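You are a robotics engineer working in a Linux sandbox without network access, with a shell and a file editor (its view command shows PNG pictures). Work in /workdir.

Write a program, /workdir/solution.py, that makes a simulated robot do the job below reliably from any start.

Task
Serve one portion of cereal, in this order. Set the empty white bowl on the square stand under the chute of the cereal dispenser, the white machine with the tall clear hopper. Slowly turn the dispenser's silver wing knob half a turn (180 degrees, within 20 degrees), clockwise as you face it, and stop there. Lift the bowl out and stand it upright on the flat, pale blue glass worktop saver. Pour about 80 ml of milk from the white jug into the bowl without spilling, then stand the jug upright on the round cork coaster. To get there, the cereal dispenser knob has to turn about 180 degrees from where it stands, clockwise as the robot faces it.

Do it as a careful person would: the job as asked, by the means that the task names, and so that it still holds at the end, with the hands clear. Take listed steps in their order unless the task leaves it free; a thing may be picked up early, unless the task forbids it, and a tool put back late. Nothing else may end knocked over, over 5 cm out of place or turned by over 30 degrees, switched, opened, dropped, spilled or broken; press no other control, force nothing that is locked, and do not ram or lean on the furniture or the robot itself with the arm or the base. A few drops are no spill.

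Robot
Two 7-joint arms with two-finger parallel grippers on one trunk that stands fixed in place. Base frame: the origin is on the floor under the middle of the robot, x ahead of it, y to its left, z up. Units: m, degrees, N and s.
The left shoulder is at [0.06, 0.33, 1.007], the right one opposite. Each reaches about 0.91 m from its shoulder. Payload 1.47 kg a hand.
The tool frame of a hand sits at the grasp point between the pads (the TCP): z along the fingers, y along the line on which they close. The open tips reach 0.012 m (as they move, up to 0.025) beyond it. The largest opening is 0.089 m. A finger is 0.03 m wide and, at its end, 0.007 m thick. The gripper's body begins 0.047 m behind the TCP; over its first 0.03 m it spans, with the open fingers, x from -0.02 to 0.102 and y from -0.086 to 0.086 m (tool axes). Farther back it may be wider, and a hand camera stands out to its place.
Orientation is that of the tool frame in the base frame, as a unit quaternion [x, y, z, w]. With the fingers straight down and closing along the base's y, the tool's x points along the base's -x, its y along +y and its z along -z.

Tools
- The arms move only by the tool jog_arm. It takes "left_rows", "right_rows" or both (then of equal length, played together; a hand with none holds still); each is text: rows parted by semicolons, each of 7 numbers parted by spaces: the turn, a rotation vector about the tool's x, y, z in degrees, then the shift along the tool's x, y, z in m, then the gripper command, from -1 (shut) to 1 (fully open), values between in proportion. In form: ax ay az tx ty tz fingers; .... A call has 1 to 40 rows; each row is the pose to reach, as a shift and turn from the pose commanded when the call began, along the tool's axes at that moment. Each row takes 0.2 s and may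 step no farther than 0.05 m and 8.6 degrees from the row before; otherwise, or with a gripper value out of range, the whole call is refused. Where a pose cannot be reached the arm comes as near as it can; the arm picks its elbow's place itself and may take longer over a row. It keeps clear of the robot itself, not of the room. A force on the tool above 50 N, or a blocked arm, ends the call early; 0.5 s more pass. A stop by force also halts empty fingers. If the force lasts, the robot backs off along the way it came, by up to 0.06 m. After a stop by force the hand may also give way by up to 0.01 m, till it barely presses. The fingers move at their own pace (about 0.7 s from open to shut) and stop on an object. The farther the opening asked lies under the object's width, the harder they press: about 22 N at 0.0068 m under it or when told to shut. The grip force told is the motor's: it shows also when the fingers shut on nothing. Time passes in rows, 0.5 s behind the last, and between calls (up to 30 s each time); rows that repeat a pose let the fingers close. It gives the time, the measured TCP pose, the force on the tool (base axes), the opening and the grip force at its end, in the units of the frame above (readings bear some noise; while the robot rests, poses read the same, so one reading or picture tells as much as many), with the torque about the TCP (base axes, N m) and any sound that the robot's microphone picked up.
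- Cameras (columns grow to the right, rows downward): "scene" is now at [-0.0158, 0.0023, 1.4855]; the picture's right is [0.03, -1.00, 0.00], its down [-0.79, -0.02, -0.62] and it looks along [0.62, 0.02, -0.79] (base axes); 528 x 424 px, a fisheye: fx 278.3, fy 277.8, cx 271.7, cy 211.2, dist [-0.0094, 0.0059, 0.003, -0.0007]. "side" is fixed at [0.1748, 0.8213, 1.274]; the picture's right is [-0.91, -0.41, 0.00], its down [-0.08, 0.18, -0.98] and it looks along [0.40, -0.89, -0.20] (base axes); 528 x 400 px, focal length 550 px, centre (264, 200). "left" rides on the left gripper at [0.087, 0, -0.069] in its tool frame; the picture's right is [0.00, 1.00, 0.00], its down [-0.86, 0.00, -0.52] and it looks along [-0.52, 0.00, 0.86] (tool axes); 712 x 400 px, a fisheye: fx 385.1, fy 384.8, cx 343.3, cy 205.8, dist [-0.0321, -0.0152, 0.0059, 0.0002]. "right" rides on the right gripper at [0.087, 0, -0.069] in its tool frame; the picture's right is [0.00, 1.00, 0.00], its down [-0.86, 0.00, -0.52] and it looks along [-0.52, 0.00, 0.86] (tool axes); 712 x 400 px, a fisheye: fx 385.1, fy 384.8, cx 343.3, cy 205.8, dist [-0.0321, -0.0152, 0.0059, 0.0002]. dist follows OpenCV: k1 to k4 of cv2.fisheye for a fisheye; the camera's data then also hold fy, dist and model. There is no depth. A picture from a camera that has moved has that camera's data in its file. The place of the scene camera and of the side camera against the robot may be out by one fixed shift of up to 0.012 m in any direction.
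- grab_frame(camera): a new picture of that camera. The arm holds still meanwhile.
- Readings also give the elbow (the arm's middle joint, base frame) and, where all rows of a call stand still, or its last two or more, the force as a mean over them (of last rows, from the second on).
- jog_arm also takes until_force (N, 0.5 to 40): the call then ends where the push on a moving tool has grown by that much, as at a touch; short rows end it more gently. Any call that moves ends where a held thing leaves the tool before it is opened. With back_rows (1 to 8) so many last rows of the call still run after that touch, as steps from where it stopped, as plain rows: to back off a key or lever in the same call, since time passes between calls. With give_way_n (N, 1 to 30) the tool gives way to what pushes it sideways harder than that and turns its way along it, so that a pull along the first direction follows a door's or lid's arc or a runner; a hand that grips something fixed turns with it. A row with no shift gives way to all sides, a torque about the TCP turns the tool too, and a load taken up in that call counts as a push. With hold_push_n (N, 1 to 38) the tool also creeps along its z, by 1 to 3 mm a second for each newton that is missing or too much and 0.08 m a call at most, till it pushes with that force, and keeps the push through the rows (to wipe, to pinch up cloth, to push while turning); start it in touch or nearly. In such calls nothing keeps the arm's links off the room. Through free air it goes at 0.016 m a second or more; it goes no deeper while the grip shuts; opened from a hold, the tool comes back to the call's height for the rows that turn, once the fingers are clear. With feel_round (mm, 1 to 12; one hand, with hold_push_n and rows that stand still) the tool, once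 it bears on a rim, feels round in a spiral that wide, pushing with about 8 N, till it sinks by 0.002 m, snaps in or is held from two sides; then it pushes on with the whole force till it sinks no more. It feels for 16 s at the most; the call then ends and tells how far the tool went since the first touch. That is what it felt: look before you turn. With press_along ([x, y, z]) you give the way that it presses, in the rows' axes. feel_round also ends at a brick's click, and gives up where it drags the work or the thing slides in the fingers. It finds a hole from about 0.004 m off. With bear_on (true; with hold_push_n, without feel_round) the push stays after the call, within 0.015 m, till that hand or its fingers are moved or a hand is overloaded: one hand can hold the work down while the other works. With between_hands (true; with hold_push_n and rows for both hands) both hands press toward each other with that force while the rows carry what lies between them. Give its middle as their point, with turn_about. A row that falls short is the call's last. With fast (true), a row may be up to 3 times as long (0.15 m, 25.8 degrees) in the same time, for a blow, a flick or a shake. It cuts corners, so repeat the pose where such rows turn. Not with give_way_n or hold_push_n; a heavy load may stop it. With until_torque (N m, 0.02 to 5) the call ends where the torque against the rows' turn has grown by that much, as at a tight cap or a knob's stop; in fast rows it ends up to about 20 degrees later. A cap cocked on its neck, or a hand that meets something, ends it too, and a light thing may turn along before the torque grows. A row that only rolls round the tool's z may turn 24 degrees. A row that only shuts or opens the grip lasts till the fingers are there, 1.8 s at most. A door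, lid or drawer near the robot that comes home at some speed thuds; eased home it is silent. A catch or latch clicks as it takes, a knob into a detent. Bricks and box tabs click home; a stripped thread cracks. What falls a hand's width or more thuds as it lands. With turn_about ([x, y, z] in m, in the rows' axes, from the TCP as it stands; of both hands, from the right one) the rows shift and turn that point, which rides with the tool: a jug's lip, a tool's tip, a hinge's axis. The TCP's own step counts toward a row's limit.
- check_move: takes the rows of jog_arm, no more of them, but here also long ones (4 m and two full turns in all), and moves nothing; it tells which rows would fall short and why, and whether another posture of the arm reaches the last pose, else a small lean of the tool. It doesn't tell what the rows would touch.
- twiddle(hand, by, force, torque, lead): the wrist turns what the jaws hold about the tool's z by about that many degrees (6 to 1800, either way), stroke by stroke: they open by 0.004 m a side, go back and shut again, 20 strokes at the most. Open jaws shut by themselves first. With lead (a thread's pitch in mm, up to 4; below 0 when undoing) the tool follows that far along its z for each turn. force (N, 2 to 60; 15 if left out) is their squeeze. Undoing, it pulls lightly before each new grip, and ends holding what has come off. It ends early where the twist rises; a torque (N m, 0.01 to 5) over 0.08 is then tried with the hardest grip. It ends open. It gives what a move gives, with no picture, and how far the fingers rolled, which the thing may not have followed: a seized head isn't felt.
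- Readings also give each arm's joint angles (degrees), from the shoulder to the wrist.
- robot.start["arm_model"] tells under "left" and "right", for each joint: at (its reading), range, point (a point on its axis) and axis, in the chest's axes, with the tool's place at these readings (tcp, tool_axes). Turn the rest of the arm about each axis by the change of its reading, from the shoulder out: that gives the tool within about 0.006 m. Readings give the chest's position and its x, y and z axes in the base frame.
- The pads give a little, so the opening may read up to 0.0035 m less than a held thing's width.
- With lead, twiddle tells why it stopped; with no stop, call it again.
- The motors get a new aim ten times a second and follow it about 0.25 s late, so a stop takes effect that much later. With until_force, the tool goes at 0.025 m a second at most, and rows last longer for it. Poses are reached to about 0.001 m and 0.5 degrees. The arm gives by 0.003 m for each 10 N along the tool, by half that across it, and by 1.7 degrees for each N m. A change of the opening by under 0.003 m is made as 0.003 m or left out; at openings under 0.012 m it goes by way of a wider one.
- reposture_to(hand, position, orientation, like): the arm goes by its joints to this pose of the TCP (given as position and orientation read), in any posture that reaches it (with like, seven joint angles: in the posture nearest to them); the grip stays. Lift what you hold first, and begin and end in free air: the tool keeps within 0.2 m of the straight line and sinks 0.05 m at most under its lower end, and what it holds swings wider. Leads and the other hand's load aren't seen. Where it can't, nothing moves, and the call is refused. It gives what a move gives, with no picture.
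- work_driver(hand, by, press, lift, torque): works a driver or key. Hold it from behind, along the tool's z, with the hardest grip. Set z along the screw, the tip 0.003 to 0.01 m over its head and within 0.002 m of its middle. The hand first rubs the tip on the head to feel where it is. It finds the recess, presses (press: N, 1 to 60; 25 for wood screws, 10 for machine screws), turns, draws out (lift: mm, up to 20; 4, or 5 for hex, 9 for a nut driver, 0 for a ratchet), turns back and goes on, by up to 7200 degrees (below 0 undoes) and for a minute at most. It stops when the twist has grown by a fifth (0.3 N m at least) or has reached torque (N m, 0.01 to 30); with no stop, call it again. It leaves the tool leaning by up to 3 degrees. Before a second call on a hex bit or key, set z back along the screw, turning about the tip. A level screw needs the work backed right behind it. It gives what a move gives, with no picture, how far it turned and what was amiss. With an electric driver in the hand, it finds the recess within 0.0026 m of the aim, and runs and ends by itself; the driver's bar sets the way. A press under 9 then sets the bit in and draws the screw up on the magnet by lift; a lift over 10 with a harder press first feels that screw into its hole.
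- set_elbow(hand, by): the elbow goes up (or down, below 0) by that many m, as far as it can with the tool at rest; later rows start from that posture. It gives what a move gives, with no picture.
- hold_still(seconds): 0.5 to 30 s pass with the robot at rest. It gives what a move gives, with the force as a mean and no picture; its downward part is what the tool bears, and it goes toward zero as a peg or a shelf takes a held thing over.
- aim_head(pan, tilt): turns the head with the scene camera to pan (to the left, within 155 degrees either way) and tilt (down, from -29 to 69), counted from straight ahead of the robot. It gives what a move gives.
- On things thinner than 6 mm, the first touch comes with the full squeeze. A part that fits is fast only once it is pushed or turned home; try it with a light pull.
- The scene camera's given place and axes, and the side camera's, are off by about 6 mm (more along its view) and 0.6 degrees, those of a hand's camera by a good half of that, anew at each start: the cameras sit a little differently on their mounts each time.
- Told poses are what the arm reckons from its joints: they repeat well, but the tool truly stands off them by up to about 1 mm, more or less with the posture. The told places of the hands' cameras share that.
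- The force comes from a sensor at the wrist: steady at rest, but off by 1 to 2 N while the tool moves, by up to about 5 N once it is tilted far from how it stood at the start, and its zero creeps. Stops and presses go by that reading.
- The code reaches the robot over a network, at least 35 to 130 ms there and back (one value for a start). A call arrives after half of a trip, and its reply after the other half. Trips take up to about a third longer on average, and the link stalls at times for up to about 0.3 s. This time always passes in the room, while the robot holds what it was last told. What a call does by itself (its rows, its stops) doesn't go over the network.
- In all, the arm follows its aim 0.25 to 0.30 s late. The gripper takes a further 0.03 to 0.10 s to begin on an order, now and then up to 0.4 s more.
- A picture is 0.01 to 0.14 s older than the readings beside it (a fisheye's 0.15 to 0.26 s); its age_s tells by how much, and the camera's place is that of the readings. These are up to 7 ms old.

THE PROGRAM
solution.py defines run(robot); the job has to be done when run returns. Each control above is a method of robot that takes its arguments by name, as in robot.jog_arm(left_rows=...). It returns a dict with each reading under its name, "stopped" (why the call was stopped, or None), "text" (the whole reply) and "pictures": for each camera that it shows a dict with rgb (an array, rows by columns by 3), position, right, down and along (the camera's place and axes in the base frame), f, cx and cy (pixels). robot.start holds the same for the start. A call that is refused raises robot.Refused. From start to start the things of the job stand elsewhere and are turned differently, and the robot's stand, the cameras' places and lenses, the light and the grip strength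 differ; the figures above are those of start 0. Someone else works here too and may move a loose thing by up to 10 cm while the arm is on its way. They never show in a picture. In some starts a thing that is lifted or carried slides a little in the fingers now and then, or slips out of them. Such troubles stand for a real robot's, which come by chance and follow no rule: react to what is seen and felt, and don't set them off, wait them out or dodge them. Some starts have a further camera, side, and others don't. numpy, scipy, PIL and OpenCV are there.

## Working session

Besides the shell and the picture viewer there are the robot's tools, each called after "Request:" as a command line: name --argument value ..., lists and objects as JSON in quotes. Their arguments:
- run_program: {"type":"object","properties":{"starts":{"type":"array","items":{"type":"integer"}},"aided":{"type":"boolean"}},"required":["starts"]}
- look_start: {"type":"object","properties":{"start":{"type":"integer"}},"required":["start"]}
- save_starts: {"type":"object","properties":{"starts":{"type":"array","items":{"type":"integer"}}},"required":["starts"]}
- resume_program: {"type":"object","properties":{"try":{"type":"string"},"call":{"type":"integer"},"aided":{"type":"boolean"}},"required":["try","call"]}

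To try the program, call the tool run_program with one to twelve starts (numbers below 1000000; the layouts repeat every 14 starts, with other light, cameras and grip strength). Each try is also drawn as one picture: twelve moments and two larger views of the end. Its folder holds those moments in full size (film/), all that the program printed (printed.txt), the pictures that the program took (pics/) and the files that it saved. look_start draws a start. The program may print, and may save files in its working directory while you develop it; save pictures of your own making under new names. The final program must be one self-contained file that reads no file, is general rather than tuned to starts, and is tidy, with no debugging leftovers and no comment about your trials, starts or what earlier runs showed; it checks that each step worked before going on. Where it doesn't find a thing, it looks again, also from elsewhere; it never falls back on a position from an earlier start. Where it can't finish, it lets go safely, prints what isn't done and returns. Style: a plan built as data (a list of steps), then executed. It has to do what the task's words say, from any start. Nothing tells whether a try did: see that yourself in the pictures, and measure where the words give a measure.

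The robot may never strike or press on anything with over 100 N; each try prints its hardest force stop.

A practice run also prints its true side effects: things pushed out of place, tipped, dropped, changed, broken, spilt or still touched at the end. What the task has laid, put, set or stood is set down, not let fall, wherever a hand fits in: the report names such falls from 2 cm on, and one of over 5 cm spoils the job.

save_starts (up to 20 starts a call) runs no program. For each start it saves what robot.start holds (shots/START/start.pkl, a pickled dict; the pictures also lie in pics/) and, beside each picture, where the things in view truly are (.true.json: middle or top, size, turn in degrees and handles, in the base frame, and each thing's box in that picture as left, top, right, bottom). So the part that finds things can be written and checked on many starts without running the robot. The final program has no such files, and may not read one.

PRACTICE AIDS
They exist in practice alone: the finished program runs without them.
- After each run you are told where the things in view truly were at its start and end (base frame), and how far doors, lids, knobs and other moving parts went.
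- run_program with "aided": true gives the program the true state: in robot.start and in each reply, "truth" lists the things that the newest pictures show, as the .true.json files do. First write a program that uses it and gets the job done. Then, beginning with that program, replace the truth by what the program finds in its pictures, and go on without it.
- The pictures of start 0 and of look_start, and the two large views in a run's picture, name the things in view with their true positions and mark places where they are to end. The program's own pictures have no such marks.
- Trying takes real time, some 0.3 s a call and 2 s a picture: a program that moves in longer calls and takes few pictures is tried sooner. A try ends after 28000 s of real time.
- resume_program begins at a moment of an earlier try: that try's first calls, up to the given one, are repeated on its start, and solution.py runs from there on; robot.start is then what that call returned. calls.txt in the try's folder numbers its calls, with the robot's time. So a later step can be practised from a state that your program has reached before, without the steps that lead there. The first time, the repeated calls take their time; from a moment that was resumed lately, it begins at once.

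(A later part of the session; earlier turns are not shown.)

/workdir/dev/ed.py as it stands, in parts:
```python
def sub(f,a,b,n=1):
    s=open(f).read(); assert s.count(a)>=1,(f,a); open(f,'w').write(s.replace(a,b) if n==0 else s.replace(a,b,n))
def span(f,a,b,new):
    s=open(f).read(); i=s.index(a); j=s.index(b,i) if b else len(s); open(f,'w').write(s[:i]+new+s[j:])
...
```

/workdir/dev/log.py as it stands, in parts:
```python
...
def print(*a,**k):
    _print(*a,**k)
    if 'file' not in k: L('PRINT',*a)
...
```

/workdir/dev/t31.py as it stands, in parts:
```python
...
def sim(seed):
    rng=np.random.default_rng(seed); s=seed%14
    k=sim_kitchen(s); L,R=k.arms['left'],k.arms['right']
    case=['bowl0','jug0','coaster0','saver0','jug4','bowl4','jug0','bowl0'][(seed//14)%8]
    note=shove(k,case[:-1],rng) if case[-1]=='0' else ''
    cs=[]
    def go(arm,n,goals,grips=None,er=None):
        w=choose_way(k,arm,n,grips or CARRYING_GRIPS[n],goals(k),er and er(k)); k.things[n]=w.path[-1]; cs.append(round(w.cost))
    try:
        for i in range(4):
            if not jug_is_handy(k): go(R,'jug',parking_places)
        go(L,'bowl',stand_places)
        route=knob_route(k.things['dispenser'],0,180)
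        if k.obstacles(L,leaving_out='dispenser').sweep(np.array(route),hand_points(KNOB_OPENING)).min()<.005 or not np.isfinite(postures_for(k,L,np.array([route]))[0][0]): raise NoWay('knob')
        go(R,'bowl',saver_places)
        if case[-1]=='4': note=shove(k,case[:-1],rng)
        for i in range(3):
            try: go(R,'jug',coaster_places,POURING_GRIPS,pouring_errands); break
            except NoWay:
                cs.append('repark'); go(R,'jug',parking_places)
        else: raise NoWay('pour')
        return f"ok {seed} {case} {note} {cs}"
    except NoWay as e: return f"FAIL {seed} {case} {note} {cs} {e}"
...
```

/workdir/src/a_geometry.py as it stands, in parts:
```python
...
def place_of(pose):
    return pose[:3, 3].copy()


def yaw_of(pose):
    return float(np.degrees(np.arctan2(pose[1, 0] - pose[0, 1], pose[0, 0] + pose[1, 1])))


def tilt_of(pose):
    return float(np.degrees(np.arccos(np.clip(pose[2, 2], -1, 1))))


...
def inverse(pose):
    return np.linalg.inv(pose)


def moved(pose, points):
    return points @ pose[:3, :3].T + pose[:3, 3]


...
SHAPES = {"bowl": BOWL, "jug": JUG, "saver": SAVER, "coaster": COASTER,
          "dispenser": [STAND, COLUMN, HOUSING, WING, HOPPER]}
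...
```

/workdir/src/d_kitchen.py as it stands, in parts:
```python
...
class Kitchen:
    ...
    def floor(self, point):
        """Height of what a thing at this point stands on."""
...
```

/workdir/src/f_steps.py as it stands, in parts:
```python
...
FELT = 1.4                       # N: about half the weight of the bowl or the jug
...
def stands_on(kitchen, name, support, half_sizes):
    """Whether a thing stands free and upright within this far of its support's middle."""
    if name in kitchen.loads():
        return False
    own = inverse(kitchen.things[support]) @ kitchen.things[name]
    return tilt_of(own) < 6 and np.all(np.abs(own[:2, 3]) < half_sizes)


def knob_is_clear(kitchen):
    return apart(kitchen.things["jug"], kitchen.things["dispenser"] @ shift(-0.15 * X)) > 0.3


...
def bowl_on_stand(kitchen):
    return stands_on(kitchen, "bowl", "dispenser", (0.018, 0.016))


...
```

```bash
cd /workdir; cat src/d_kitchen.py src/e_routes.py
```

```text
# ---------------------------------------------------------------- keeping track of things

THINGS = ("saver", "dispenser", "coaster", "bowl", "jug")
PORTABLE = ("bowl", "jug")
YAW_SLACK = {"saver": 3, "dispenser": 3, "coaster": 0, "bowl": 0, "jug": 8}
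HOLD_SLACK = {"bowl": (0.001, 0.001, 0.002, 2, 2, 1), "jug": (0.002, 0.001, 0.002, 1, 2.5, 3)}
BODIES = {**LOOKS, "jug": Look(JUG[:1], [], WHITE)}        # what is searched for
FINGERS = Look(FINGER_ENDS, FINGER_LINKS, BLACK)
STRAY = 0.13                                               # how far a thing may have been moved
HEAD = {"pan": 0, "tilt": 40}
WORK_PLACE = [upright((x, y, WORKTOP)) for x in (0.52, 0.72) for y in np.arange(-0.6, 0.61, 0.2)]


def merit(sighting):
    return sighting.support * min(1.0, sighting.seen / 0.45)


def on_counter(name, pose):
    return moved(pose, SHAPES[name][0])[:, 0].min() > COUNTER[:, 0].min() - 0.02


class Kitchen:
    """The robot, and what it knows about the things of the job."""

    def __init__(self, robot):
        readings = dict(robot.start)
        self.arms = {side: Arm(robot, readings, side) for side in ("left", "right")}
        self.call = self.arms["left"].call
        self.mount_errors = {}           # camera: how it sits against its told place
        self.things = {}                 # name: pose
        self.doubt = {}                  # name: how far that pose may be off
        self.turned = 0.0                # of the knob
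        self.milk = []                   # ml in the jug, before the first pour and after each one

    def loads(self):
        return [arm.load for arm in self.arms.values() if arm.load]

    def view(self, camera):
        picture = self.call("grab_frame", camera=camera)["pictures"][camera]
        view = View(picture, self.mount_errors.get(camera, np.eye(4)))
        view.own_arm = self.arms.get(camera)
        return view

    def floor(self, point):
        """Height of what a thing at this point stands on."""
        tops = [WORKTOP]
        for name, (part,) in SUPPORTS.items():
            if name in self.things:
                own = moved(inverse(self.things[name]), point)[:2]
                if np.all((own > part[:, :2].min(axis=0) - 0.01) & (own < part[:, :2].max(axis=0) + 0.01)):
                    tops.append(WORKTOP + TOPS[name])
        return max(tops)

    def standing(self, pose):
        """The pose set upright on what is under it."""
        return upright((*pose[:2, 3], self.floor(place_of(pose))), yaw_of(pose))

    def view_of(self, name, view):
        """The view without whatever may hide this thing or be mistaken for it."""
        others = {other: pose for other, pose in self.things.items() if other != name}
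        fronts = [moved(pose, part) for other, pose in others.items() for part in UPRIGHTS.get(other, [])]
        backs = [moved(pose, SHAPES[other][0]) for other, pose in others.items() if other in TOPS]
        if name in PORTABLE and name in self.things:
            distance = view.distance(moved(self.things[name], SHAPES[name][0]))
            backs += [part for part in fronts if view.distance(part) >= distance]
            fronts = [part for part in fronts if view.distance(part) < distance]
        for arm in self.arms.values():
            if arm is not view.own_arm:
                fronts += arm.parts()
            elif arm.load == name == "bowl":
                fingers = arm.finger_parts()
                fronts += fingers + [np.vstack(fingers[:3] + fingers[5:8])]
            elif arm.load != name or arm.grip.tool[2, 2] < -0.5:      # level fingers lie under the rim of their load
                fronts += arm.finger_parts()
        view = view.without(fronts, backs)
        if "dispenser" in others:
            view.pale = view.cover([STAND, COLUMN], others["dispenser"])
        return view

    def track(self, name, view, guess, tilt=0.0):
        """Fit a thing's outline from about this pose."""
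        level = max(0.005, 0.011 * view.distance(guess[None, :3, 3]))
        height = 0.0007 + 0.001 * tilt
        return fit(view, LOOKS[name], guess, (level, level, height, tilt, tilt, YAW_SLACK[name]))

    def seek(self, name, view, guesses, span):
        """The best sighting of a thing within span of the guesses."""
        sightings = []
        for pose in search(view, BODIES[name], guesses, span):
            pose = self.standing(pose) if name in PORTABLE else pose
            if name == "jug":
                pose = fit(view, BODIES[name], pose, (0.005, 0.005, 0, 0, 0, 0)).pose
            for turned in likely_turns(view, LOOKS[name], pose) if name == "jug" else [pose]:
                sightings.append(self.track(name, view, self.track(name, view, turned).pose))
        best = max(sightings, key=lambda sighting: merit(sighting) * on_counter(name, sighting.pose))
        if not on_counter(name, best.pose):
            return Sighting(best.pose, 0.0, 0.0)
        if name in PORTABLE and 0.3 < merit(best) < 0.8:
            askew = self.track(name, view, best.pose, tilt=5)
            best = askew if merit(askew) > merit(best) + 0.15 else best
        return best

    def spot(self, name, view):
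        """Look for a thing in a view and note where it is. Gives whether it was seen."""
        view, known = self.view_of(name, view), self.things.get(name)
        yaws = (-20, -10, 0, 10, 20) if name in ("saver", "dispenser") else (0,)
        if known is None:
            best = self.seek(name, view, [pose @ spin(Z, yaw) for pose in WORK_PLACE for yaw in yaws], 0.11)
        else:
            best = self.track(name, view, known)
            if best.support < 0.85 or best.seen < 0.3:
                other = self.seek(name, view, [known @ spin(Z, yaw) for yaw in yaws], STRAY)
                best = other if merit(other) > max(merit(best) + 0.1, 0.7) else best
        if merit(best) < (0.7 if known is None else 0.55):
            return False
        doubt = 0.002 + 0.01 * view.distance(best.pose[None, :3, 3])
        if known is None or doubt < 1.2 * self.doubt[name] or apart(known, best.pose) > doubt + self.doubt[name]:
            self.things[name], self.doubt[name] = best.pose, doubt
        return True

    def sight_load(self, arm, view):
        """The best sighting of the thing in an arm's fingers."""
        name = arm.load
        expected = self.things[name] = arm.load_pose
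        view, pinch = self.view_of(name, view), arm.pose
        pinch[:3, 0] = unit(np.cross(pinch[:3, 1], expected[:3, 2]))
        pinch[:3, 2] = np.cross(pinch[:3, 0], pinch[:3, 1])
        settle = functools.partial(fit, view, LOOKS[name], slack=HOLD_SLACK[name], frame=pinch)
        best = settle(expected)
        if best.support < 0.7 and best.seen > 0.15:
            turns = [expected @ spin(Z, yaw) for yaw in ((-20, -10, 0, 10, 20) if YAW_SLACK[name] else (0,))]
            other = max((settle(settle(pose).pose) for pose in slid_poses(view, LOOKS[name], turns, pinch)), key=merit)
            best = other if merit(other) > merit(best) + 0.1 else best
        return best

    def glance(self, names, cameras):
        """Look for these things with one camera after another. Gives those that stayed unseen."""
        for camera in cameras:
            if names:
                view = self.view(camera)
                names = [name for name in names if not self.spot(name, view)]
        return names

    def obstacles(self, arm=None, leaving_out=None, ground=True):
        """What an arm has to keep clear of."""
        tables = (BULK, KEEP_OUT, SUPPORTS) if ground else (BULK, KEEP_OUT)
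        parts = [moved(pose, part) for name, pose in self.things.items() if name != leaving_out
                 for table in tables for part in table.get(name, [])]
        parts += [part for other in self.arms.values() if other is not arm for part in other.parts()[:4]]
        return Obstacles(parts + [COUNTER] * ground)


# ---------------------------------------------------------------- choosing grips and ways

# tool: the tool's pose in the thing's frame. opening: of the fingers on their way in.
# width: what they read when they hold it. back: how far they draw back to be clear of it.
Grip = namedtuple("Grip", "tool opening width back cost")
Goal = namedtuple("Goal", "pose cost")
Way = namedtuple("Way", "cost grip errand path posture")

LIFT = 0.01                      # loads are carried low, so that one that slips lands upright
REST_POSTURE = np.array([-30.0, -44, -15, 131, 23, 60, -51])


def rim_grip(sweep):
    """The bowl's wall between the fingers, which come down it at a slant, so that the hand fits beside the chute."""
    wall = shift((0.072, 0, BOWL_HEIGHT)) @ spin(Y, BOWL_LEAN) @ shift(-0.007 * Z)
    return Grip(wall @ spin(X, 180 + sweep) @ spin(Z, -90 * np.sign(sweep)), 0.023, 0.0068, 0.05, 0)


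def top_grip(heading, pitch):
    """The jug from above, between its spout and its handle."""
    stand_off = np.interp(abs(pitch - 90), (20, 45), (0, 0.005))
    tool = shift((JUG_HEIGHT - 0.024) * Z) @ pointing(heading, pitch) @ shift(-stand_off * Z)
    return Grip(tool, OPEN, 0.073, 0.07, abs(pitch - 70) / 12)


def side_grip(heading):
    """The jug round its middle, from the side that rises when it pours."""
    return Grip(shift(0.055 * Z) @ pointing(heading, 15) @ shift(-0.004 * Z), OPEN, 0.072, 0.08, abs(heading - 35) / 4)


CARRYING_GRIPS = {"bowl": [rim_grip(sweep) for sweep in (-50, 50)],
                  "jug": [top_grip(heading, pitch) for heading in (42, 138, 222, 318)
                          for pitch in (48, 58, 70, 85, 100, 115)]}
POURING_GRIPS = [side_grip(heading) for heading in (27, 35, 43)]

# While the jug tilts, its lip nears the bowl's middle and sinks: tilt, distance, height over the bowl's foot.
POURING_ARC = np.array([(0, 0.097, 0.118), (20, 0.064, 0.128), (35, 0.04, 0.123), (50, 0.028, 0.113), (76, 0.024, 0.092)])


def pouring(bowl, heading, tilt):
    """The jug's pose at this tilt, when it pours into the bowl along the heading."""
    distance, height = (np.interp(tilt, POURING_ARC[:, 0], column) for column in POURING_ARC.T[1:])
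    return upright(place_of(bowl), heading - 90) @ shift((0, -distance, height)) @ spin(X, -tilt) @ shift(-LIP)


def way_in(tool, back):
    """Tool poses high over, near to and at a grip."""
    high = tool @ shift(-(back + 0.06) * Z)
    high[2, 3] = max(high[2, 3], WORKTOP + 0.16)
    return [high, tool @ shift(-back * Z), tool]


def carrying_height(floor):
    return max(floor + LIFT - 0.002, WORKTOP + COASTER_TOP + LIFT)


def lifted(pose):
    return upright((*pose[:2, 3], carrying_height(pose[2, 3])), yaw_of(pose))


def haul(start, goal, turn, bend):
    """A thing's poses on a low, bent way that turns it in the middle: out, half way, in, over the goal, on it."""
    a, b, yaw = place_of(start), place_of(goal), yaw_of(start)
    a[2] = b[2] = max(carrying_height(b[2]), min(a[2], carrying_height(WORKTOP + STAND_TOP)))
    leg = unit(b - a) * min(0.11, np.linalg.norm(b - a) / 2.5)
    out, into = a + moved(spin(Z, bend), leg), b - moved(spin(Z, -bend), leg)
    return [upright(out, yaw), upright((out + into) / 2, yaw + turn / 2), upright(into, yaw + turn),
            upright(b, yaw + turn), goal]


def squeeze_cost(gaps):
    return np.where(gaps > 0.002, 700 * np.maximum(0.02 - gaps, 0), np.inf)


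def end_costs(arm, room, grip, poses):
    """How tight and how far out it is to take or leave a thing at each of these poses."""
    ways = np.array([way_in(pose @ grip.tool, grip.back) for pose in poses])
    stretch = np.linalg.norm(ways[:, 2, :3, 3] - 0.247 * ways[:, 2, :3, 2] - arm.linkage.points[0], axis=1)
    awkward = 60 * np.maximum(stretch - 0.58, 0) + 60 * np.maximum(0.33 - stretch, 0) + np.where(stretch > 0.7, np.inf, 0)
    camera_low = 5 * np.maximum(-ways[:, 2, 2, 0], 0)
    return squeeze_cost(room.sweep(subdivided(ways, 4)[:, 2:], hand_points(grip.opening)).min(axis=1)) + awkward + camera_low


def swing_gaps(arm, room, postures):
    """The least gap that hand and arm keep on a swing by the joints to each of these postures."""
    vias = np.linspace(arm.posture, postures, 14, axis=1)[:, 1:].reshape(-1, 7)
    hand = room.sweep(arm.linkage.forward(vias)[0], hand_points(OPEN)[::2])
    links = room.gap(arm.linkage.bones(vias)).min(axis=1) - Linkage.LINK_RADIUS
    return np.minimum(hand, links).reshape(len(postures), -1).min(axis=1)


def postures_for(kitchen, arm, routes):
    """For each route of tool poses, the cost of following it and the best posture to begin in."""
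    room = kitchen.obstacles(arm)
    if arm.load:
        room = kitchen.obstacles(arm, leaving_out=arm.load)
        postures = np.tile(arm.posture, (len(routes), 1))
        return arm.linkage.follow(subdivided(routes, 4), postures, room), postures
    seeds = np.array([[arm.posture, *arm.linkage.seeds(route[0])] for route in routes])
    owners = np.repeat(np.arange(len(routes)), seeds.shape[1])
    postures, miss = arm.linkage.solve(routes[owners, 0], seeds.reshape(-1, 7), 22, tidy=0.15)
    costs = np.full(len(postures), np.inf)
    alive = np.flatnonzero((miss < 0.002) & (arm.linkage.margin(postures) > 5))
    if len(alive):
        costs[alive] = (arm.linkage.follow(subdivided(routes, 4)[owners[alive]], postures[alive], room)
                        + 0.01 * np.abs(postures[alive] - arm.posture).max(axis=1))
    alive = np.flatnonzero(np.isfinite(costs))
    if len(alive):
        costs[alive] += squeeze_cost(swing_gaps(arm, room, postures[alive]) - 0.012)
    best = costs.reshape(len(routes), -1).argmin(axis=1) + np.arange(len(routes)) * seeds.shape[1]
    return costs[best], postures[best]


def rough_ways(kitchen, arm, name, grips, goals, errands):
    """All combinations of grip, goal and way whose two ends leave room for the hand, the likeliest first."""
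    room, thing = kitchen.obstacles(arm, leaving_out=name), kitchen.things[name]
    starts = [thing]
    if name == "bowl" and not arm.load:
        starts = [thing @ spin(Z, yaw - yaw_of(thing)) for yaw in range(5, 360, 10)]
    options = []
    for grip in [arm.grip] if arm.load else grips:
        picks = np.zeros(1) if arm.load else end_costs(arm, room, grip, starts) + grip.cost
        places = end_costs(arm, room, grip, [goal.pose for goal in goals]) + [goal.cost for goal in goals]
        for i, j in np.argwhere(np.isfinite(picks[:, None] + places)):
            for key, errand in errands.items():
                turn = wrapped(yaw_of(goals[j].pose) - yaw_of([starts[i], *errand][-1]))
                for turn, bend in itertools.product({turn, turn - 360 * np.sign(turn)}, (0, 40, -40, 75, -75)):
                    if abs(turn) < 250:
                        cost = picks[i] + places[j] + abs(turn) / 50 + abs(bend) / 25
                        options.append((cost, grip, key, starts[i], goals[j].pose, turn, bend))
    return sorted(options, key=lambda option: option[0])


def choose_way(kitchen, arm, name, grips, goals, errands=None):
    """The best way for an arm to bring a thing to one of the goals, by one of the errands (lists of poses)."""
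    errands = errands or {None: []}
    options = rough_ways(kitchen, arm, name, grips, goals, errands)
    room, air = (kitchen.obstacles(arm, leaving_out=name, ground=ground) for ground in (True, False))
    load = np.vstack([edge_points(part, 0.03) for part in BULK[name]])
    best = Way(np.inf, None, None, None, None)
    for first in range(0, min(len(options), 1200), 40):
        batch = options[first:first + 40]
        if best.cost < batch[0][0] + 8 + first / 20:
            break
        ways, routes = [], []
        for cost, grip, key, start, goal, turn, bend in batch:
            path = [start, start if arm.load else lifted(start), *errands[key]]
            path = np.array(path + haul(path[-1], goal, turn, bend))
            carried = np.array([path[1], *between(path[1:-1], 0.016, 10)])
            for gaps in (air.sweep(carried, load) + 0.004, room.sweep(carried @ grip.tool, hand_points(grip.width))):
                leeway = max(0.004 - gaps[0], 0) if arm.load else 0        # a tight spot may be left
                cost += squeeze_cost(gaps.min() + leeway)
            cost += 5 * any(apart(pose, kitchen.things["coaster"]) < 0.095 for pose in carried)
            if cost < best.cost:
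                tools = list(path @ grip.tool)
                coming = [] if arm.load else way_in(tools[0], grip.back)[:2]
                routes.append(coming + tools + way_in(tools[-1], grip.back)[1::-1])
                ways.append(Way(cost, grip, key, path, None))
        if ways:
            for way, cost, posture in zip(ways, *postures_for(kitchen, arm, np.array(routes))):
                if way.cost + cost < best.cost:
                    best = way._replace(cost=way.cost + cost, posture=posture)
    if best.grip is None:
        raise NoWay(f"the {arm.side} arm has no clear way with the {name}")
    return best


def parking_places(kitchen):
    """Near the saver's front right corner, best with the spout towards the saver's middle."""
    return [Goal(kitchen.things["saver"] @ upright((x, y, SAVER_TOP), -13 + turn), cost + (abs(turn) / 14) ** 1.6)
            for x, y, cost in ((-0.085, -0.15, 0), (-0.05, -0.15, 2), (-0.095, -0.11, 4))
            for turn in (0, -12, 12, -25, 25, -60, 60, -100, 100)]


def stand_places(kitchen):
    return [Goal(kitchen.things["dispenser"] @ upright((0, 0, STAND_TOP), yaw), 0) for yaw in range(5, 360, 10)]


def saver_places(kitchen):
    return [Goal(kitchen.things["saver"] @ upright((x, y, SAVER_TOP), yaw), cost)
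            for x, y, cost in ((-0.01, 0.02, 0), (-0.01, 0.06, 6), (0.03, 0.02, 8)) for yaw in range(0, 360, 20)]


def coaster_places(kitchen):
    return [Goal(kitchen.things["coaster"] @ upright((0, 0, COASTER_TOP), yaw), 0) for yaw in range(0, 360, 15)]


def pouring_errands(kitchen):
    tilts = (0, 20, 35, 52, 70, 52, 35, 20, 0)
    return {heading: [pouring(kitchen.things["bowl"], heading, tilt) for tilt in tilts] for heading in range(45, 136, 15)}
```

```bash
cd /workdir; cat src/b_vision.py; cat dev/x.sh dev/log.py dev/true.py dev/faults.py dev/sum.sh
```

```text
# ---------------------------------------------------------------- seeing

Sighting = namedtuple("Sighting", "pose support seen")   # shares of the outline: on an edge, in view


class View:
    """A picture, its camera, and a mask of the pixels that nothing known covers."""

    def __init__(self, picture, mount_error=np.eye(4)):
        told = shift(picture["position"])
        axes = np.column_stack([picture["right"], picture["down"], picture["along"]])
        told[:3, :3] = Rotation.from_matrix(axes).as_matrix()
        self.camera = told @ mount_error
        self.focal = np.array([picture["f"], picture.get("fy", picture["f"])])
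        self.centre = np.array([picture["cx"], picture["cy"]])
        self.dist = picture.get("dist")
        rgb = np.asarray(picture["rgb"], np.float32)
        self.light = rgb.mean(axis=2)
        self.warmth = cv2.GaussianBlur((rgb[..., 0] - rgb[..., 2]) / (rgb[..., 0] + rgb[..., 2] + 30), (0, 0), 0.8)
        self.free = np.zeros(self.light.shape, np.uint8)
        self.free[3:-3, 3:-3] = 1
        self.pale = np.zeros_like(self.free)         # where a white thing need not stand out

    def pixels(self, points):
        local = (points - self.camera[:3, 3]) @ self.camera[:3, :3]
        radius = np.hypot(local[..., 0], local[..., 1]) + 1e-12
        angle = np.arctan2(radius, local[..., 2])
        if self.dist is None:
            spread = np.tan(np.minimum(angle, 1.5))
        else:
            spread = angle * np.polyval([*self.dist[::-1], 1.0], np.minimum(angle, 1.4) ** 2)
        return self.centre + self.focal * local[..., :2] * (spread / radius)[..., None]

    def distance(self, points):
        return float(np.linalg.norm(points.mean(axis=0) - self.camera[:3, 3]))

    def scale(self, points):
        """Pixels to the metre, about these points."""
        return self.focal[0] / self.distance(points)

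    def is_free(self, uv):
        return lookup(self.free, uv) > 0

    def hull(self, points):
        """The closed outline of a convex part as points in space, and its flat picture."""
        rays = points - self.camera[:3, 3]
        ahead = unit(unit(rays).mean(axis=0))
        across = unit(np.cross(ahead, (0.3, 0.5, 0.81)))
        axes = np.column_stack([across, np.cross(ahead, across)])
        flat = rays @ axes / np.maximum(rays @ ahead, 1e-4)[:, None]
        order = cv2.convexHull((flat * 1000).astype(np.float32), returnPoints=False)[:, 0]
        order = np.append(order, order[0])
        return points[order], flat[order]

    def rim(self, points, spacing):
        """Points along a convex part's outline, about spacing pixels apart, with their tangents."""
        corners, flat = self.hull(points)
        along = np.append(0, np.cumsum(np.linalg.norm(np.diff(flat, axis=0), axis=1) + 1e-9))
        count = int(np.clip(along[-1] * self.focal[0] / spacing, 8, 400))
        at = (np.arange(count) + 0.5) * along[-1] / count
        leg = np.searchsorted(along, at) - 1
        legs = corners[leg + 1] - corners[leg]
        return corners[leg] + legs * ((at - along[leg]) / np.diff(along)[leg])[:, None], unit(legs)

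    def cover(self, parts, pose=np.eye(4), grow=0):
        """Mask of the pixels that these parts fill."""
        mask = np.zeros_like(self.free)
        for part in parts:
            points = moved(pose, part)
            if (unit(points - self.camera[:3, 3]) @ self.camera[:3, 2]).min() > -0.3:
                uv = self.pixels(self.rim(points, 6)[0])
                cv2.fillPoly(mask, [np.round(uv).astype(np.int32)], 1)
        return (cv2.dilate if grow > 0 else cv2.erode)(mask, np.ones((2 * abs(grow) + 1,) * 2, np.uint8))

    def without(self, fronts, backs=()):
        """This view with the parts in front masked, and the edges of those behind."""
        view = copy.copy(self)
        view.free = self.free & (1 - self.cover(fronts, grow=3))
        for part in backs:
            view.free &= 1 - self.cover([part], grow=2) + self.cover([part], grow=-2)
        return view

    def outline(self, parts, pose, spacing=4, blockers=()):
        """Points of a shape's outer outline and their outward normals in the picture."""
        rims = [self.rim(moved(pose, part), spacing) for part in parts]
        polygons = [self.pixels(points).astype(np.float32) for points, _ in rims]
        polygons += [self.pixels(self.rim(moved(pose, part), spacing)[0]).astype(np.float32) for part in blockers]
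        kept_points, kept_normals = [], []
        for i, (points, tangents) in enumerate(rims):
            uv = polygons[i].astype(float)
            normals = unit(self.pixels(points + 1e-4 * tangents) - self.pixels(points))[:, ::-1] * (1, -1)
            normals *= np.sign(np.sum(normals * (uv - uv.mean(axis=0))))
            keep = np.ones(len(uv), bool)
            for j, polygon in enumerate(polygons):
                if j != i:
                    probes = uv + 1.5 * normals
                    near = np.all((probes > polygon.min(axis=0)) & (probes < polygon.max(axis=0)), axis=1)
                    for k in np.flatnonzero(near & keep):
                        keep[k] = cv2.pointPolygonTest(polygon, tuple(probes[k]), False) < 0
            kept_points.append(points[keep])
            kept_normals.append(normals[keep])
        return np.vstack(kept_points), np.vstack(kept_normals)


def lookup(image, uv):
    u = np.clip(np.rint(uv[..., 0]), 0, image.shape[1] - 1).astype(int)
    v = np.clip(np.rint(uv[..., 1]), 0, image.shape[0] - 1).astype(int)
    return image[v, u]


def smooth_lookup(image, uv):
    return map_coordinates(image, [uv[..., 1], uv[..., 0]], order=1, mode="nearest")


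# How a thing stands out from what lies round it: (lighter, darker, warmer, cooler).
WHITE, CORK, GLASS, BLACK = (1, 0.35, 2.5, 0), (0.4, 0.2, 2.5, 0), (1, 0, 0, 1.5), (0, 1, 0, 0)
Look = namedtuple("Look", "parts blockers tone")
LOOKS = {"bowl": Look(BOWL, [], WHITE), "jug": Look(JUG, [], WHITE),
         "saver": Look(SAVER, [], GLASS), "coaster": Look(COASTER, [], CORK),
         "dispenser": Look([STAND], [COLUMN, HOUSING, WING, HOPPER], WHITE)}


def contrast(tone, lighter, warmer):
    return (np.maximum(tone[0] * lighter, -tone[1] * lighter)
            + np.maximum(tone[2] * warmer, -tone[3] * warmer))


def find_edges(view, uv, normals, reach, tone):
    """For each outline point, the offset along its normal to the best edge and that edge's strength."""
    steps = np.arange(-reach - 2, reach + 2.01, 0.5)
    lines = uv[:, None] + steps[:, None] * normals[:, None]
    light = smooth_lookup(view.light, lines)
    fall = -gaussian_filter1d(light, 1.6, order=1) * 6 / (light.max(axis=1, keepdims=True) + 10)
    cooling = -gaussian_filter1d(smooth_lookup(view.warmth, lines), 1.6, order=1) * 6
    response = contrast(tone, fall, cooling)
    peaks = np.zeros_like(response)
    inner = response[:, 1:-1]
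    peaks[:, 1:-1] = inner * ((inner >= response[:, :-2]) & (inner >= response[:, 2:]))
    peaks *= (np.abs(steps) <= reach) * view.is_free(lines)
    best = np.clip(np.argmax(peaks * np.exp(-0.5 * (steps / reach) ** 2), axis=1), 1, len(steps) - 2)
    rows = np.arange(len(uv))
    a, b, c = (response[rows, best + k] for k in (-1, 0, 1))
    offsets = steps[best] + 0.25 * np.clip((c - a) / np.maximum(2 * b - a - c, 1e-6), -1, 1)
    return offsets, peaks[rows, best]


def fit(view, look, guess, slack, frame=None):
    """Settle a shape's outline onto the picture's edges.

    slack says how far the pose is likely to be off, in three shifts along the frame's axes and three turns about them.
    """
    frame = shift(place_of(guess)) if frame is None else frame
    slack = np.asarray(slack, float)
    axes = np.diag(slack)[slack > 0]
    change = np.zeros(len(axes))
    widest = np.clip(2 * slack[:3].max() * view.scale(moved(guess, look.parts[0])), 4, 28)
    for reach in (*np.geomspace(widest, 2, 7), None):
        pose = nudged(guess, change @ axes, frame)
        points, normals = view.outline(look.parts, pose, blockers=look.blockers)
        uv = view.pixels(points)
        shown = view.is_free(uv)
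        if shown.sum() < 10:
            return Sighting(pose, 0.0, 0.0)
        points, normals, uv = points[shown], normals[shown], uv[shown]
        offsets, strength = find_edges(view, uv, normals, reach or 2, look.tone)
        weight = np.clip(strength / 0.25, 0, 1)
        if reach is None:
            hits = weight * (np.abs(offsets) < 1.5)
            counted = np.where(lookup(view.pale, uv + 2 * normals), hits, 1).sum()
            return Sighting(pose, float(hits.sum() / (counted + 1)), float(counted / len(shown)))
        own = moved(inverse(pose), points)
        slopes = np.column_stack([
            np.sum((view.pixels(moved(nudged(pose, 0.01 * axis, frame), own)) - uv) * normals, axis=1) / 0.01
            for axis in axes])
        step = np.zeros(len(axes))
        for _ in range(5):
            trust = 0.5 * weight / (1 + ((offsets - slopes @ step) / (0.3 * reach)) ** 2)
            step = np.linalg.solve(slopes.T @ (trust[:, None] * slopes) + np.eye(len(axes)),
                                   slopes.T @ (trust * offsets) - change)
        change += step


class Scorer:
    """Rates how well an outline, shifted about on the worktop, lies on blurred edges."""

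    def __init__(self, view, look, blur):
        self.view, self.look = view, look
        light = np.log(cv2.GaussianBlur(view.light, (0, 0), blur) + 15)
        warmth = cv2.GaussianBlur(view.warmth, (0, 0), blur)
        self.slopes = np.dstack([*np.gradient(light)[::-1], *np.gradient(warmth)[::-1]]) * -2.5 * (blur + 0.5)

    def rate(self, pose, offsets, spacing):
        points, normals = self.view.outline(self.look.parts, pose, spacing, self.look.blockers)
        if len(points) < 6:
            return np.zeros(len(offsets))
        uv = self.view.pixels(points + offsets[:, None])
        slopes, shown = lookup(self.slopes, uv), self.view.is_free(uv)
        tangents = normals[:, ::-1] * (1, -1)
        across = contrast(self.look.tone, (slopes[..., :2] * normals).sum(-1), (slopes[..., 2:] * normals).sum(-1))
        askew = np.abs((slopes[..., :2] * tangents).sum(-1))
        merit = np.maximum(across - askew, 0)
        return (merit / (merit + 0.3) * shown).sum(axis=1) / (shown.sum(axis=1) + 0.15 * len(points) + 3)


def search(view, look, guesses, span, keep=4):
    """The likeliest poses within span of any of the guesses."""
    scale = view.scale(np.array([place_of(guess) for guess in guesses]))
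    blur = float(np.clip(0.0025 * scale, 1.2, 4))
    step = 1.4 * blur / scale
    grid = np.arange(-np.ceil(span / step), np.ceil(span / step) + 1) * step
    offsets = block(grid, grid, (0,))
    scorer = Scorer(view, look, blur)
    rated = []
    for guess in guesses:
        scores = scorer.rate(guess, offsets, 2.5 * blur)
        for _ in range(keep):
            best = np.argmax(scores)
            rated.append((scores[best], shift(offsets[best]) @ guess))
            scores[np.linalg.norm(offsets - offsets[best], axis=1) < 0.02] = 0
    chosen = []
    for _, pose in sorted(rated, key=lambda entry: -entry[0]):
        if all(apart(pose, other) > 0.02 for other in chosen):
            chosen.append(pose)
    return chosen[:keep]


def likely_turns(view, look, pose):
    """The pose turned to the two yaws at which the outline suits the picture best."""
    scale = view.scale(pose[None, :3, 3])
    blur = float(np.clip(0.002 * scale, 0.8, 4))
    scorer, offsets = Scorer(view, look, blur), block((-1, 0, 1), (-1, 0, 1), (0,)) * blur / scale
    turns = [pose @ spin(Z, yaw) for yaw in range(0, 360, 10)]
    scores = np.array([scorer.rate(turned, offsets, 2 * blur).max() for turned in turns])
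    scores *= (scores >= np.roll(scores, 1)) & (scores >= np.roll(scores, -1))
    return [turns[i] for i in np.argsort(-scores)[:2]]


def slid_poses(view, look, poses, pinch, keep=6):
    """The likeliest poses of a thing that has slid between two pads, whose normal is the pinch frame's y."""
    blur = 4
    scorer = Scorer(view, look, blur)
    offsets = block(np.arange(-0.018, 0.019, 0.0015), (0,), np.arange(-0.039, 0.007, 0.0015)) @ pinch[:3, :3].T
    rated = []
    for pose, swing in itertools.product(poses, range(-30, 31, 5)):
        swung = nudged(pose, (0, 0, 0, 0, swing, 0), pinch)
        scores = scorer.rate(swung, offsets, 2.5 * blur) * (1 - abs(swing) / 200)
        rated.append((scores.max(), shift(offsets[np.argmax(scores)]) @ swung))
    return [pose for _, pose in sorted(rated, key=lambda entry: -entry[0])[:keep]]


def mount_error(view, look, pose, slack):
    """How the camera truly sits against its told place, from a thing whose pose is known; None if unseen."""
    sighting = fit(view, look, pose, slack, view.camera)
    return inverse(view.camera) @ pose @ inverse(sighting.pose) @ view.camera if sighting.support > 0.55 else None


def inner_radius(height):
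    return JUG_INSIDE[0] + JUG_INSIDE[1] * height


def milk_level(view, jug):
    """Height of the dark line where the milk meets the jug's inner wall; None if there is no clear one."""
    heights = np.arange(JUG_FLOOR, 0.082, 0.00025)
    wall = lathe([(inner_radius(height), height) for height in heights], count=120).reshape(len(heights), -1, 3)
    wall[..., 2] -= wall[..., :2] @ jug[2, :2] / jug[2, 2]
    eye = moved(inverse(jug), view.camera[:3, 3])
    through_mouth = wall + (eye - wall) * ((JUG_HEIGHT - wall[..., 2:]) / (eye[2] - wall[..., 2:]))
    uv = view.pixels(moved(jug, wall))
    shown = view.is_free(uv) & (np.linalg.norm(through_mouth[..., :2], axis=2) < inner_radius(JUG_HEIGHT) - 0.003)
    light = np.log(smooth_lookup(view.light, uv) + 10)
    dip = gaussian_filter1d(light, 16, axis=0, mode="nearest") - gaussian_filter1d(light, 3, axis=0, mode="nearest")
    depth = (np.clip(dip, -0.15, 0.15) * shown).sum(axis=1) / (shown.sum(axis=1) + 5)
    best = np.argmax(depth)
    return float(heights[best]) if depth[best] > 0.025 else None


def milk_below(tilt, point):
    """ml that the jug holds under the level plane through this point of it, when tilted to its spout."""
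    across, heights = np.arange(-0.036, 0.036, 0.0002), np.arange(JUG_FLOOR, JUG_HEIGHT, 0.0002)[:, None] + 0.0001
    chords = 2 * np.sqrt(np.maximum(inner_radius(heights) ** 2 - across ** 2, 0))
    above = (heights - point[2]) * np.cos(np.radians(tilt)) - (across - point[1]) * np.sin(np.radians(tilt))
    return float(chords[above < 0].sum() * 0.0002 ** 2 * 1e6)


def wing_angle(view, dispenser):
    """Angle of the knob's wing from upright, clockwise from the front; None if it does not stand out."""
    angles, lengths = np.arange(-90, 90), np.linspace(-0.019, 0.019, 20)
    section = block((KNOB[0] + 0.002,), np.linspace(-0.009, 0.009, 25), lengths) - KNOB * X
    ridges = []
    for angle in angles:
        points = moved(dispenser @ shift(KNOB) @ spin(X, angle), section)
        light = np.log(smooth_lookup(view.light, view.pixels(points)) + 20).reshape(25, -1)
        ridges.append(np.abs(np.median(np.diff(light, axis=0), axis=1)).sum())
    ridges = gaussian_filter1d(ridges, 2, mode="wrap")
    return float(angles[np.argmax(ridges)]) if ridges.max() > 2 * np.median(ridges) else None


def cereal_share(view, bowl):
    """Share of the bowl's floor that looks golden."""
    floor = view.cover([lathe([(0.045, 0.02), (0.03, 0.008)])], bowl) & view.free
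    if floor.sum() < 30:
        return 0.0
    china = np.percentile(view.warmth[view.cover(BOWL, bowl) > 0], 25)
    return float(np.mean(view.warmth[floor > 0] > china + 0.1))
#!/bin/bash
# run an edit script from stdin with ed helpers
cd /workdir/dev && python3 -c "from ed import *
import sys
exec(sys.stdin.read())"


# ---- dev logging
import traceback
_log=open('log.txt','w'); _dump=open('views.pkl','wb'); _K=[]; _T={}; _data=[]
def L(*a): print(f"[{_K[0].arms['left'].readings['clock']:.0f}]" if _K else '',*a,file=_log,flush=True)
def _e(name,pose):
    if name not in _T: return ''
    d=(pose-_T[name])[:3,3]*1000
    return f"err({d[0]:.0f},{d[1]:.0f},{d[2]:.0f}"+(f",{wrapped(yaw_of(pose)-yaw_of(_T[name])):.0f}d)" if YAW_SLACK[name] else ')')
def _wrap(owner,name,after):
    f=owner[name] if isinstance(owner,dict) else getattr(owner,name)
    def g(*a,**k):
        r=f(*a,**k); after(r,*a,**k); return r
    owner.__setitem__(name,g) if isinstance(owner,dict) else setattr(owner,name,g)
_wrap(Kitchen,'__init__',lambda r,k,robot:_K.append(k))
_N=[0]; _G=[0]; _knob=[0]; _tilt={}
def _call(r,arm,control,**k):
    _N[0]+=1
    if 'truth' in r and control=='grab_frame':
        _T.update(true_poses(r['truth'])); _tilt.update({t['name'].split()[-1]:t.get('tilt') for t in r['truth']})
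    if 'truth' in r:
        for t in r['truth']:
            if 'knob' in t['name'] and abs(t['now']-_knob[0])>1: _knob[0]=t['now']; L(f"   #{_N[0]} KNOB",t['now'])
    if control=='grab_frame': _G[0]+=1
    if control in('jog_arm','reposture_to'):
        L(f"   #{_N[0]} {control[:3]} {arm.side[0]}",np.round(arm.reading('position'),3).tolist(),'q',np.round(arm.posture).astype(int).tolist(),'F',arm.reading('wrist_force'),'w',arm.opening,(r['stopped'] or '')[:90],r.get('sound') or '')
_wrap(Arm,'call',_call)
def _view(r,k,camera):
    r.tag=f"#{_N[0]} {camera}"
    rd={a:b for a,b in k.arms['left'].readings.items() if a not in('pictures','text')}
    pickle.dump(dict(n=_N[0],g=_G[0],cam=camera,readings=rd,things=dict(k.things),doubt=dict(k.doubt),mounts=dict(k.mount_errors),true=dict(_T),tilt=dict(_tilt),
        arms={s:(a.load,a.grip and tuple(a.grip),a.asked_opening) for s,a in k.arms.items()}),_dump); _dump.flush()
_wrap(Kitchen,'view',_view)
_last=[None]
def _fit(r,*a,**k): _last.append(r)
_wrap(globals(),'fit',_fit)
def _spot(r,k,name,view):
    b=max([x for x in _last if x] or [Sighting(0,0,0)],key=merit); n=len(_last); _last.clear()
    L(f" {view.tag} spot {name} {r} sup{b.support:.2f} seen{b.seen:.2f} n{n}",_e(name,k.things[name]) if name in k.things else '',np.round(place_of(k.things[name]),3).tolist() if name in k.things else '')
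_wrap(Kitchen,'spot',_spot)
def _hold(r,k,arm):
    _last[:]=[x for x in _last if x]; P=k.things[arm.load]; L(f" {r.tag} hold {arm.load}",f"{_last[0].support:.2f}/{_last[0].seen:.2f} best {max(b.support for b in _last):.2f} n{len(_last)}",_e(arm.load,P),f"borne {arm.borne:.1f} tilt {tilt_of(P):.1f} true {_tilt.get(arm.load)} grip",np.round(place_of(arm.grip.tool)*1000).tolist()); _last.clear()
_wrap(globals(),'check_hold',_hold)
def describe(w):
    G=w.grip.tool; a,b=w.path[0]@G,w.path[-1]@G
    f=lambda T:f"({bearing(T[:3,2]):.0f},{np.degrees(-np.arcsin(T[2,2])):.0f},{'up' if T[2,0]>.2 else 'dn' if T[2,0]<-.2 else 'lv'})"
    return f"c{w.cost:.0f} g{w.grip.cost:.1f} e{w.errand} {f(a)}>{f(b)} yaw{yaw_of(w.path[-1]):.0f} q{w.posture.round().astype(int).tolist()}"
_wrap(globals(),'choose_way',lambda r,k,arm,name,*a:L('WAY',arm.side,name,describe(r)))
for _n in('milk_level','wing_angle','measure_milk','tip_jug','cereal_share'): _wrap(globals(),_n,lambda r,*a,_n=_n:L(_n.upper(),r,a[2:] if _n=='tip_jug' else ''))
_wrap(globals(),'mount_error',lambda r,*a:L('MOUNT',None if r is None else (place_of(r)*1000).round(1),f"{_last[-1].support:.2f}"))
_wrap(globals(),'carry_out',lambda r,k,step:L('STEP',step.title,r))
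_print=print
def print(*a,**k):
    _print(*a,**k)
    if 'file' not in k: L('PRINT',*a)
_run=run
def run(robot):
    try: _run(robot)
    except Exception as e:
        L('CRASH',traceback.format_exc()); _print('CRASH',repr(e)[:150])
import pickle, time
np.set_printoptions(precision=4,suppress=True,linewidth=170)
def true_poses(things):
    T={}
    for t in things:
        n=t['name']
        if n=='cereal bowl': T['bowl']=upright([*t['centre'][:2],t['centre'][2]-.0285])
        if n=='milk jug': T['jug']=upright([*t['centre'][:2],t['centre'][2]-.05],t['yaw'])@shift([-.0215,0,0])
        if n=='cork coaster': T['coaster']=upright([*t['centre'][:2],.905])
        if n=='glass worktop saver': T['saver']=upright([*t['centre'][:2],.905],t['yaw']+90)
        if n=='cereal dispenser stand': T['dispenser']=upright([*t['top'][:2],.905],t['yaw']+90)
    return T
import os
_rng=np.random.default_rng(int.from_bytes(os.urandom(4),'little')); _done=set()
_cw=choose_way
def choose_way(k,arm,name,grips,goals,errands=None):
    key=(name,arm.side,bool(arm.load),len(goals),bool(errands))
    if key not in _done and not (arm.load and errands):
        _done.add(key)
        if _rng.random()<0.6:
            a=_rng.uniform(0,6.283); D=shift((.095*np.cos(a),.095*np.sin(a),0))
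            if not arm.load and not bowl_on_stand(k) or (not arm.load and name=='jug'):
                k.things[name]=D@k.things[name]; L('FAULT belief',name,place_of(D))
            elif arm.load:
                s=min(('saver','coaster','dispenser'),key=lambda s:apart(goals[0].pose,k.things[s])-(0.15 if s=='saver' and apart(goals[0].pose,k.things['coaster'])>.01 and apart(goals[0].pose,k.things['dispenser'])>.01 else 0))
                if s!='dispenser':
                    k.things[s]=D@k.things[s]; goals=[g._replace(pose=D@g.pose) for g in goals]; L('FAULT belief',s,place_of(D))
    return _cw(k,arm,name,grips,goals,errands)
_br=bring
def bring(k,arm,poses):
    key=(arm.load,arm.side,'slip',bool(k.milk))
    if len(poses)>1 and key not in _done:
        _done.add(key)
        if _rng.random()<(0.8 if arm.load=='bowl' else 0.3):
            i=_rng.integers(0,len(poses)); share=_rng.uniform(.2,.9)
            if i: _br(k,arm,poses[:i])
            steps=between([arm.load_pose,poses[i]],.004,3); arm.steer([steps[int(share*len(steps))]],speed=.025,rate=20)
            L('FAULT slip',arm.load,place_of(arm.load_pose)); arm.fingers(0.016 if arm.load=='bowl' else 0.085); arm.fingers(0)
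            check_hold(k,arm); poses=poses[i:]
    return _br(k,arm,poses)
#!/bin/bash
# summary of runs with prefix $1
for d in /workdir/runs/$1_start*; do echo "== $(basename $d)"; grep -a "PRINT\|CRASH\|MEASURE\|Error" $d/log.txt | cut -c1-150; grep -a "KNOB" $d/log.txt | tail -1; done
```

```bash
cd /workdir; cp -r src dev/src_before_final; cat dev/ed.py; dev/x.sh <<'E'
sub(F,'''    headroom = moved(arm.load_pose, SHAPES[name][0])[:, 2].min() - kitchen.floor(place_of(arm.load_pose))
    if arm.borne < FELT and (headroom < 0.005 or sighting.seen < 0.2):
''','''    if tilt_of(arm.load_pose) < 15 and arm.borne < FELT:
''')
span(F,'def knob_is_clear(kitchen):','def bowl_on_stand(kitchen):','''def jug_is_parked(kitchen):
    own = inverse(kitchen.things["saver"]) @ kitchen.things["jug"]
    return stands_on(kitchen, "jug", "saver", (0.125, 0.185)) and own[0, 3] < -0.02 and own[1, 3] < -0.09 and -30 < yaw_of(own) < 18


''')
sub(F,'''parking_places), jug_is_handy, ()),''','''parking_places), jug_is_parked, ()),''')
sub(F,'''saver_places), bowl_on_saver, ()),''','''saver_places), bowl_on_saver, (jug_is_parked,)),''')
s=open(B).read(); i=s.index('\n\ndef cereal_share'); open(B,'w').write(s[:i])
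E
sed -i "s/,'cereal_share')/)/" dev/log.py; sed -i 's/jug_is_handy/jug_is_parked/g' dev/t31.py; tail -5 src/b_vision.py; grep -n "jug_is_parked" -A3 src/f_steps.py | head -30
python3 - <<'E'
import json,glob
for s in range(14):
    f=glob.glob(f'/workdir/shots/{s}/**/*scene*.true.json',recursive=True)[0]
    t=json.load(open(f)); t=t if isinstance(t,list) else t.get('things',t)
    print(s,[(x['name'].split()[-1],x.get('centre',x.get('top'))[:2],x.get('yaw')) for x in t if any(k in x['name'] for k in('saver','jug','stand','coaster','bowl'))])
E
```

```text
def sub(f,a,b,n=1):
    s=open(f).read(); assert s.count(a)>=1,(f,a); open(f,'w').write(s.replace(a,b) if n==0 else s.replace(a,b,n))
def span(f,a,b,new):
    s=open(f).read(); i=s.index(a); j=s.index(b,i) if b else len(s); open(f,'w').write(s[:i]+new+s[j:])
A,B,C,D,E,F=['/workdir/src/'+n for n in('a_geometry.py','b_vision.py','c_arms.py','d_kitchen.py','e_routes.py','f_steps.py')]
        points = moved(dispenser @ shift(KNOB) @ spin(X, angle), section)
        light = np.log(smooth_lookup(view.light, view.pixels(points)) + 20).reshape(25, -1)
        ridges.append(np.abs(np.median(np.diff(light, axis=0), axis=1)).sum())
    ridges = gaussian_filter1d(ridges, 2, mode="wrap")
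    return float(angles[np.argmax(ridges)]) if ridges.max() > 2 * np.median(ridges) else None
353:def jug_is_parked(kitchen):
354-    own = inverse(kitchen.things["saver"]) @ kitchen.things["jug"]
355-    return stands_on(kitchen, "jug", "saver", (0.125, 0.185)) and own[0, 3] < -0.02 and own[1, 3] < -0.09 and -30 < yaw_of(own) < 18
356-
--
392:    Step("move the jug out of the way of the knob", carry, ("right", "jug", "saver", parking_places), jug_is_parked, ()),
393-    Step("set the bowl on the stand", carry, ("left", "bowl", "dispenser", stand_places), bowl_on_stand, ()),
394-    Step("turn the knob half a turn", turn_knob, ("left", TURN), cereal_served, (bowl_on_stand,)),
395:    Step("stand the bowl on the saver", carry, ("right", "bowl", "saver", saver_places), bowl_on_saver, (jug_is_parked,)),
396-    Step("pour the milk", pour, ("right", MILK), milk_served, (bowl_on_saver,)),
397-    Step("stand the jug on the coaster", carry, ("right", "jug", "coaster", coaster_places), jug_on_coaster, (bowl_on_saver,)),
398-]
0 [('bowl', [0.741, 0.258], -176.0), ('stand', [0.705, 0.02], -90.0), ('saver', [0.71, -0.33], -88.0), ('jug', [0.523, 0.021], -39.0), ('coaster', [0.485, -0.222], -111.0)]
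1 [('bowl', [0.568, 0.446], -143.0), ('stand', [0.705, 0.07], -90.0), ('saver', [0.71, -0.28], -88.0), ('jug', [0.548, 0.038], 101.0), ('coaster', [0.477, -0.158], 84.0)]
2 [('bowl', [0.755, 0.336], 89.0), ('stand', [0.705, -0.03], -90.0), ('saver', [0.71, -0.38], -88.0), ('jug', [0.518, 0.029], 19.0), ('coaster', [0.505, -0.364], 165.0)]
3 [('bowl', [0.675, 0.434], -34.0), ('stand', [0.705, 0.07], -90.0), ('saver', [0.71, -0.28], -88.0), ('jug', [0.537, 0.124], 45.0), ('coaster', [0.5, -0.303], -8.0)]
4 [('bowl', [0.595, 0.432], 130.0), ('stand', [0.705, 0.07], -90.0), ('saver', [0.71, -0.28], -88.0), ('jug', [0.513, -0.004], -3.0), ('coaster', [0.494, -0.266], -178.0)]
5 [('bowl', [0.732, 0.309], 157.0), ('stand', [0.705, 0.02], -90.0), ('saver', [0.71, -0.33], -88.0), ('jug', [0.545, 0.03], 175.0), ('coaster', [0.479, -0.269], 99.0)]
6 [('bowl', [0.58, 0.35], -86.0), ('stand', [0.705, -0.03], -90.0), ('saver', [0.71, -0.38], -88.0), ('jug', [0.511, 0.009], -26.0), ('coaster', [0.488, -0.372], 28.0)]
7 [('bowl', [0.636, 0.49], 114.0), ('stand', [0.755, 0.07], -90.0), ('saver', [0.76, -0.28], -88.0), ('jug', [0.59, 0.095], 95.0), ('coaster', [0.54, -0.305], 10.0)]
8 [('bowl', [0.551, 0.327], 8.0), ('stand', [0.705, 0.07], -90.0), ('saver', [0.71, -0.28], -88.0), ('jug', [0.48, 0.049], 103.0), ('coaster', [0.5, -0.17], -90.0)]
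9 [('bowl', [0.59, 0.238], 158.0), ('stand', [0.705, 0.02], -90.0), ('saver', [0.71, -0.33], -88.0), ('jug', [0.522, -0.004], 96.0), ('coaster', [0.5, -0.22], -90.0)]
10 [('bowl', [0.696, 0.445], -10.0), ('stand', [0.705, 0.07], -90.0), ('saver', [0.71, -0.28], -88.0), ('jug', [0.523, 0.106], -94.0), ('coaster', [0.5, -0.17], -90.0)]
11 [('bowl', [0.743, 0.404], -4.0), ('stand', [0.755, 0.12], -90.0), ('saver', [0.76, -0.23], -88.0), ('jug', [0.575, 0.106], 10.0), ('coaster', [0.55, -0.12], -90.0)]
12 [('bowl', [0.567, 0.27], -132.0), ('stand', [0.705, -0.03], -90.0), ('saver', [0.71, -0.38], -88.0), ('jug', [0.493, -0.1], 85.0), ('coaster', [0.502, -0.251], 99.0)]
13 [('bowl', [0.613, 0.451], -161.0), ('stand', [0.755, 0.07], -90.0), ('saver', [0.76, -0.28], -88.0), ('jug', [0.546, 0.042], -110.0), ('coaster', [0.555, -0.218], 14.0)]
```

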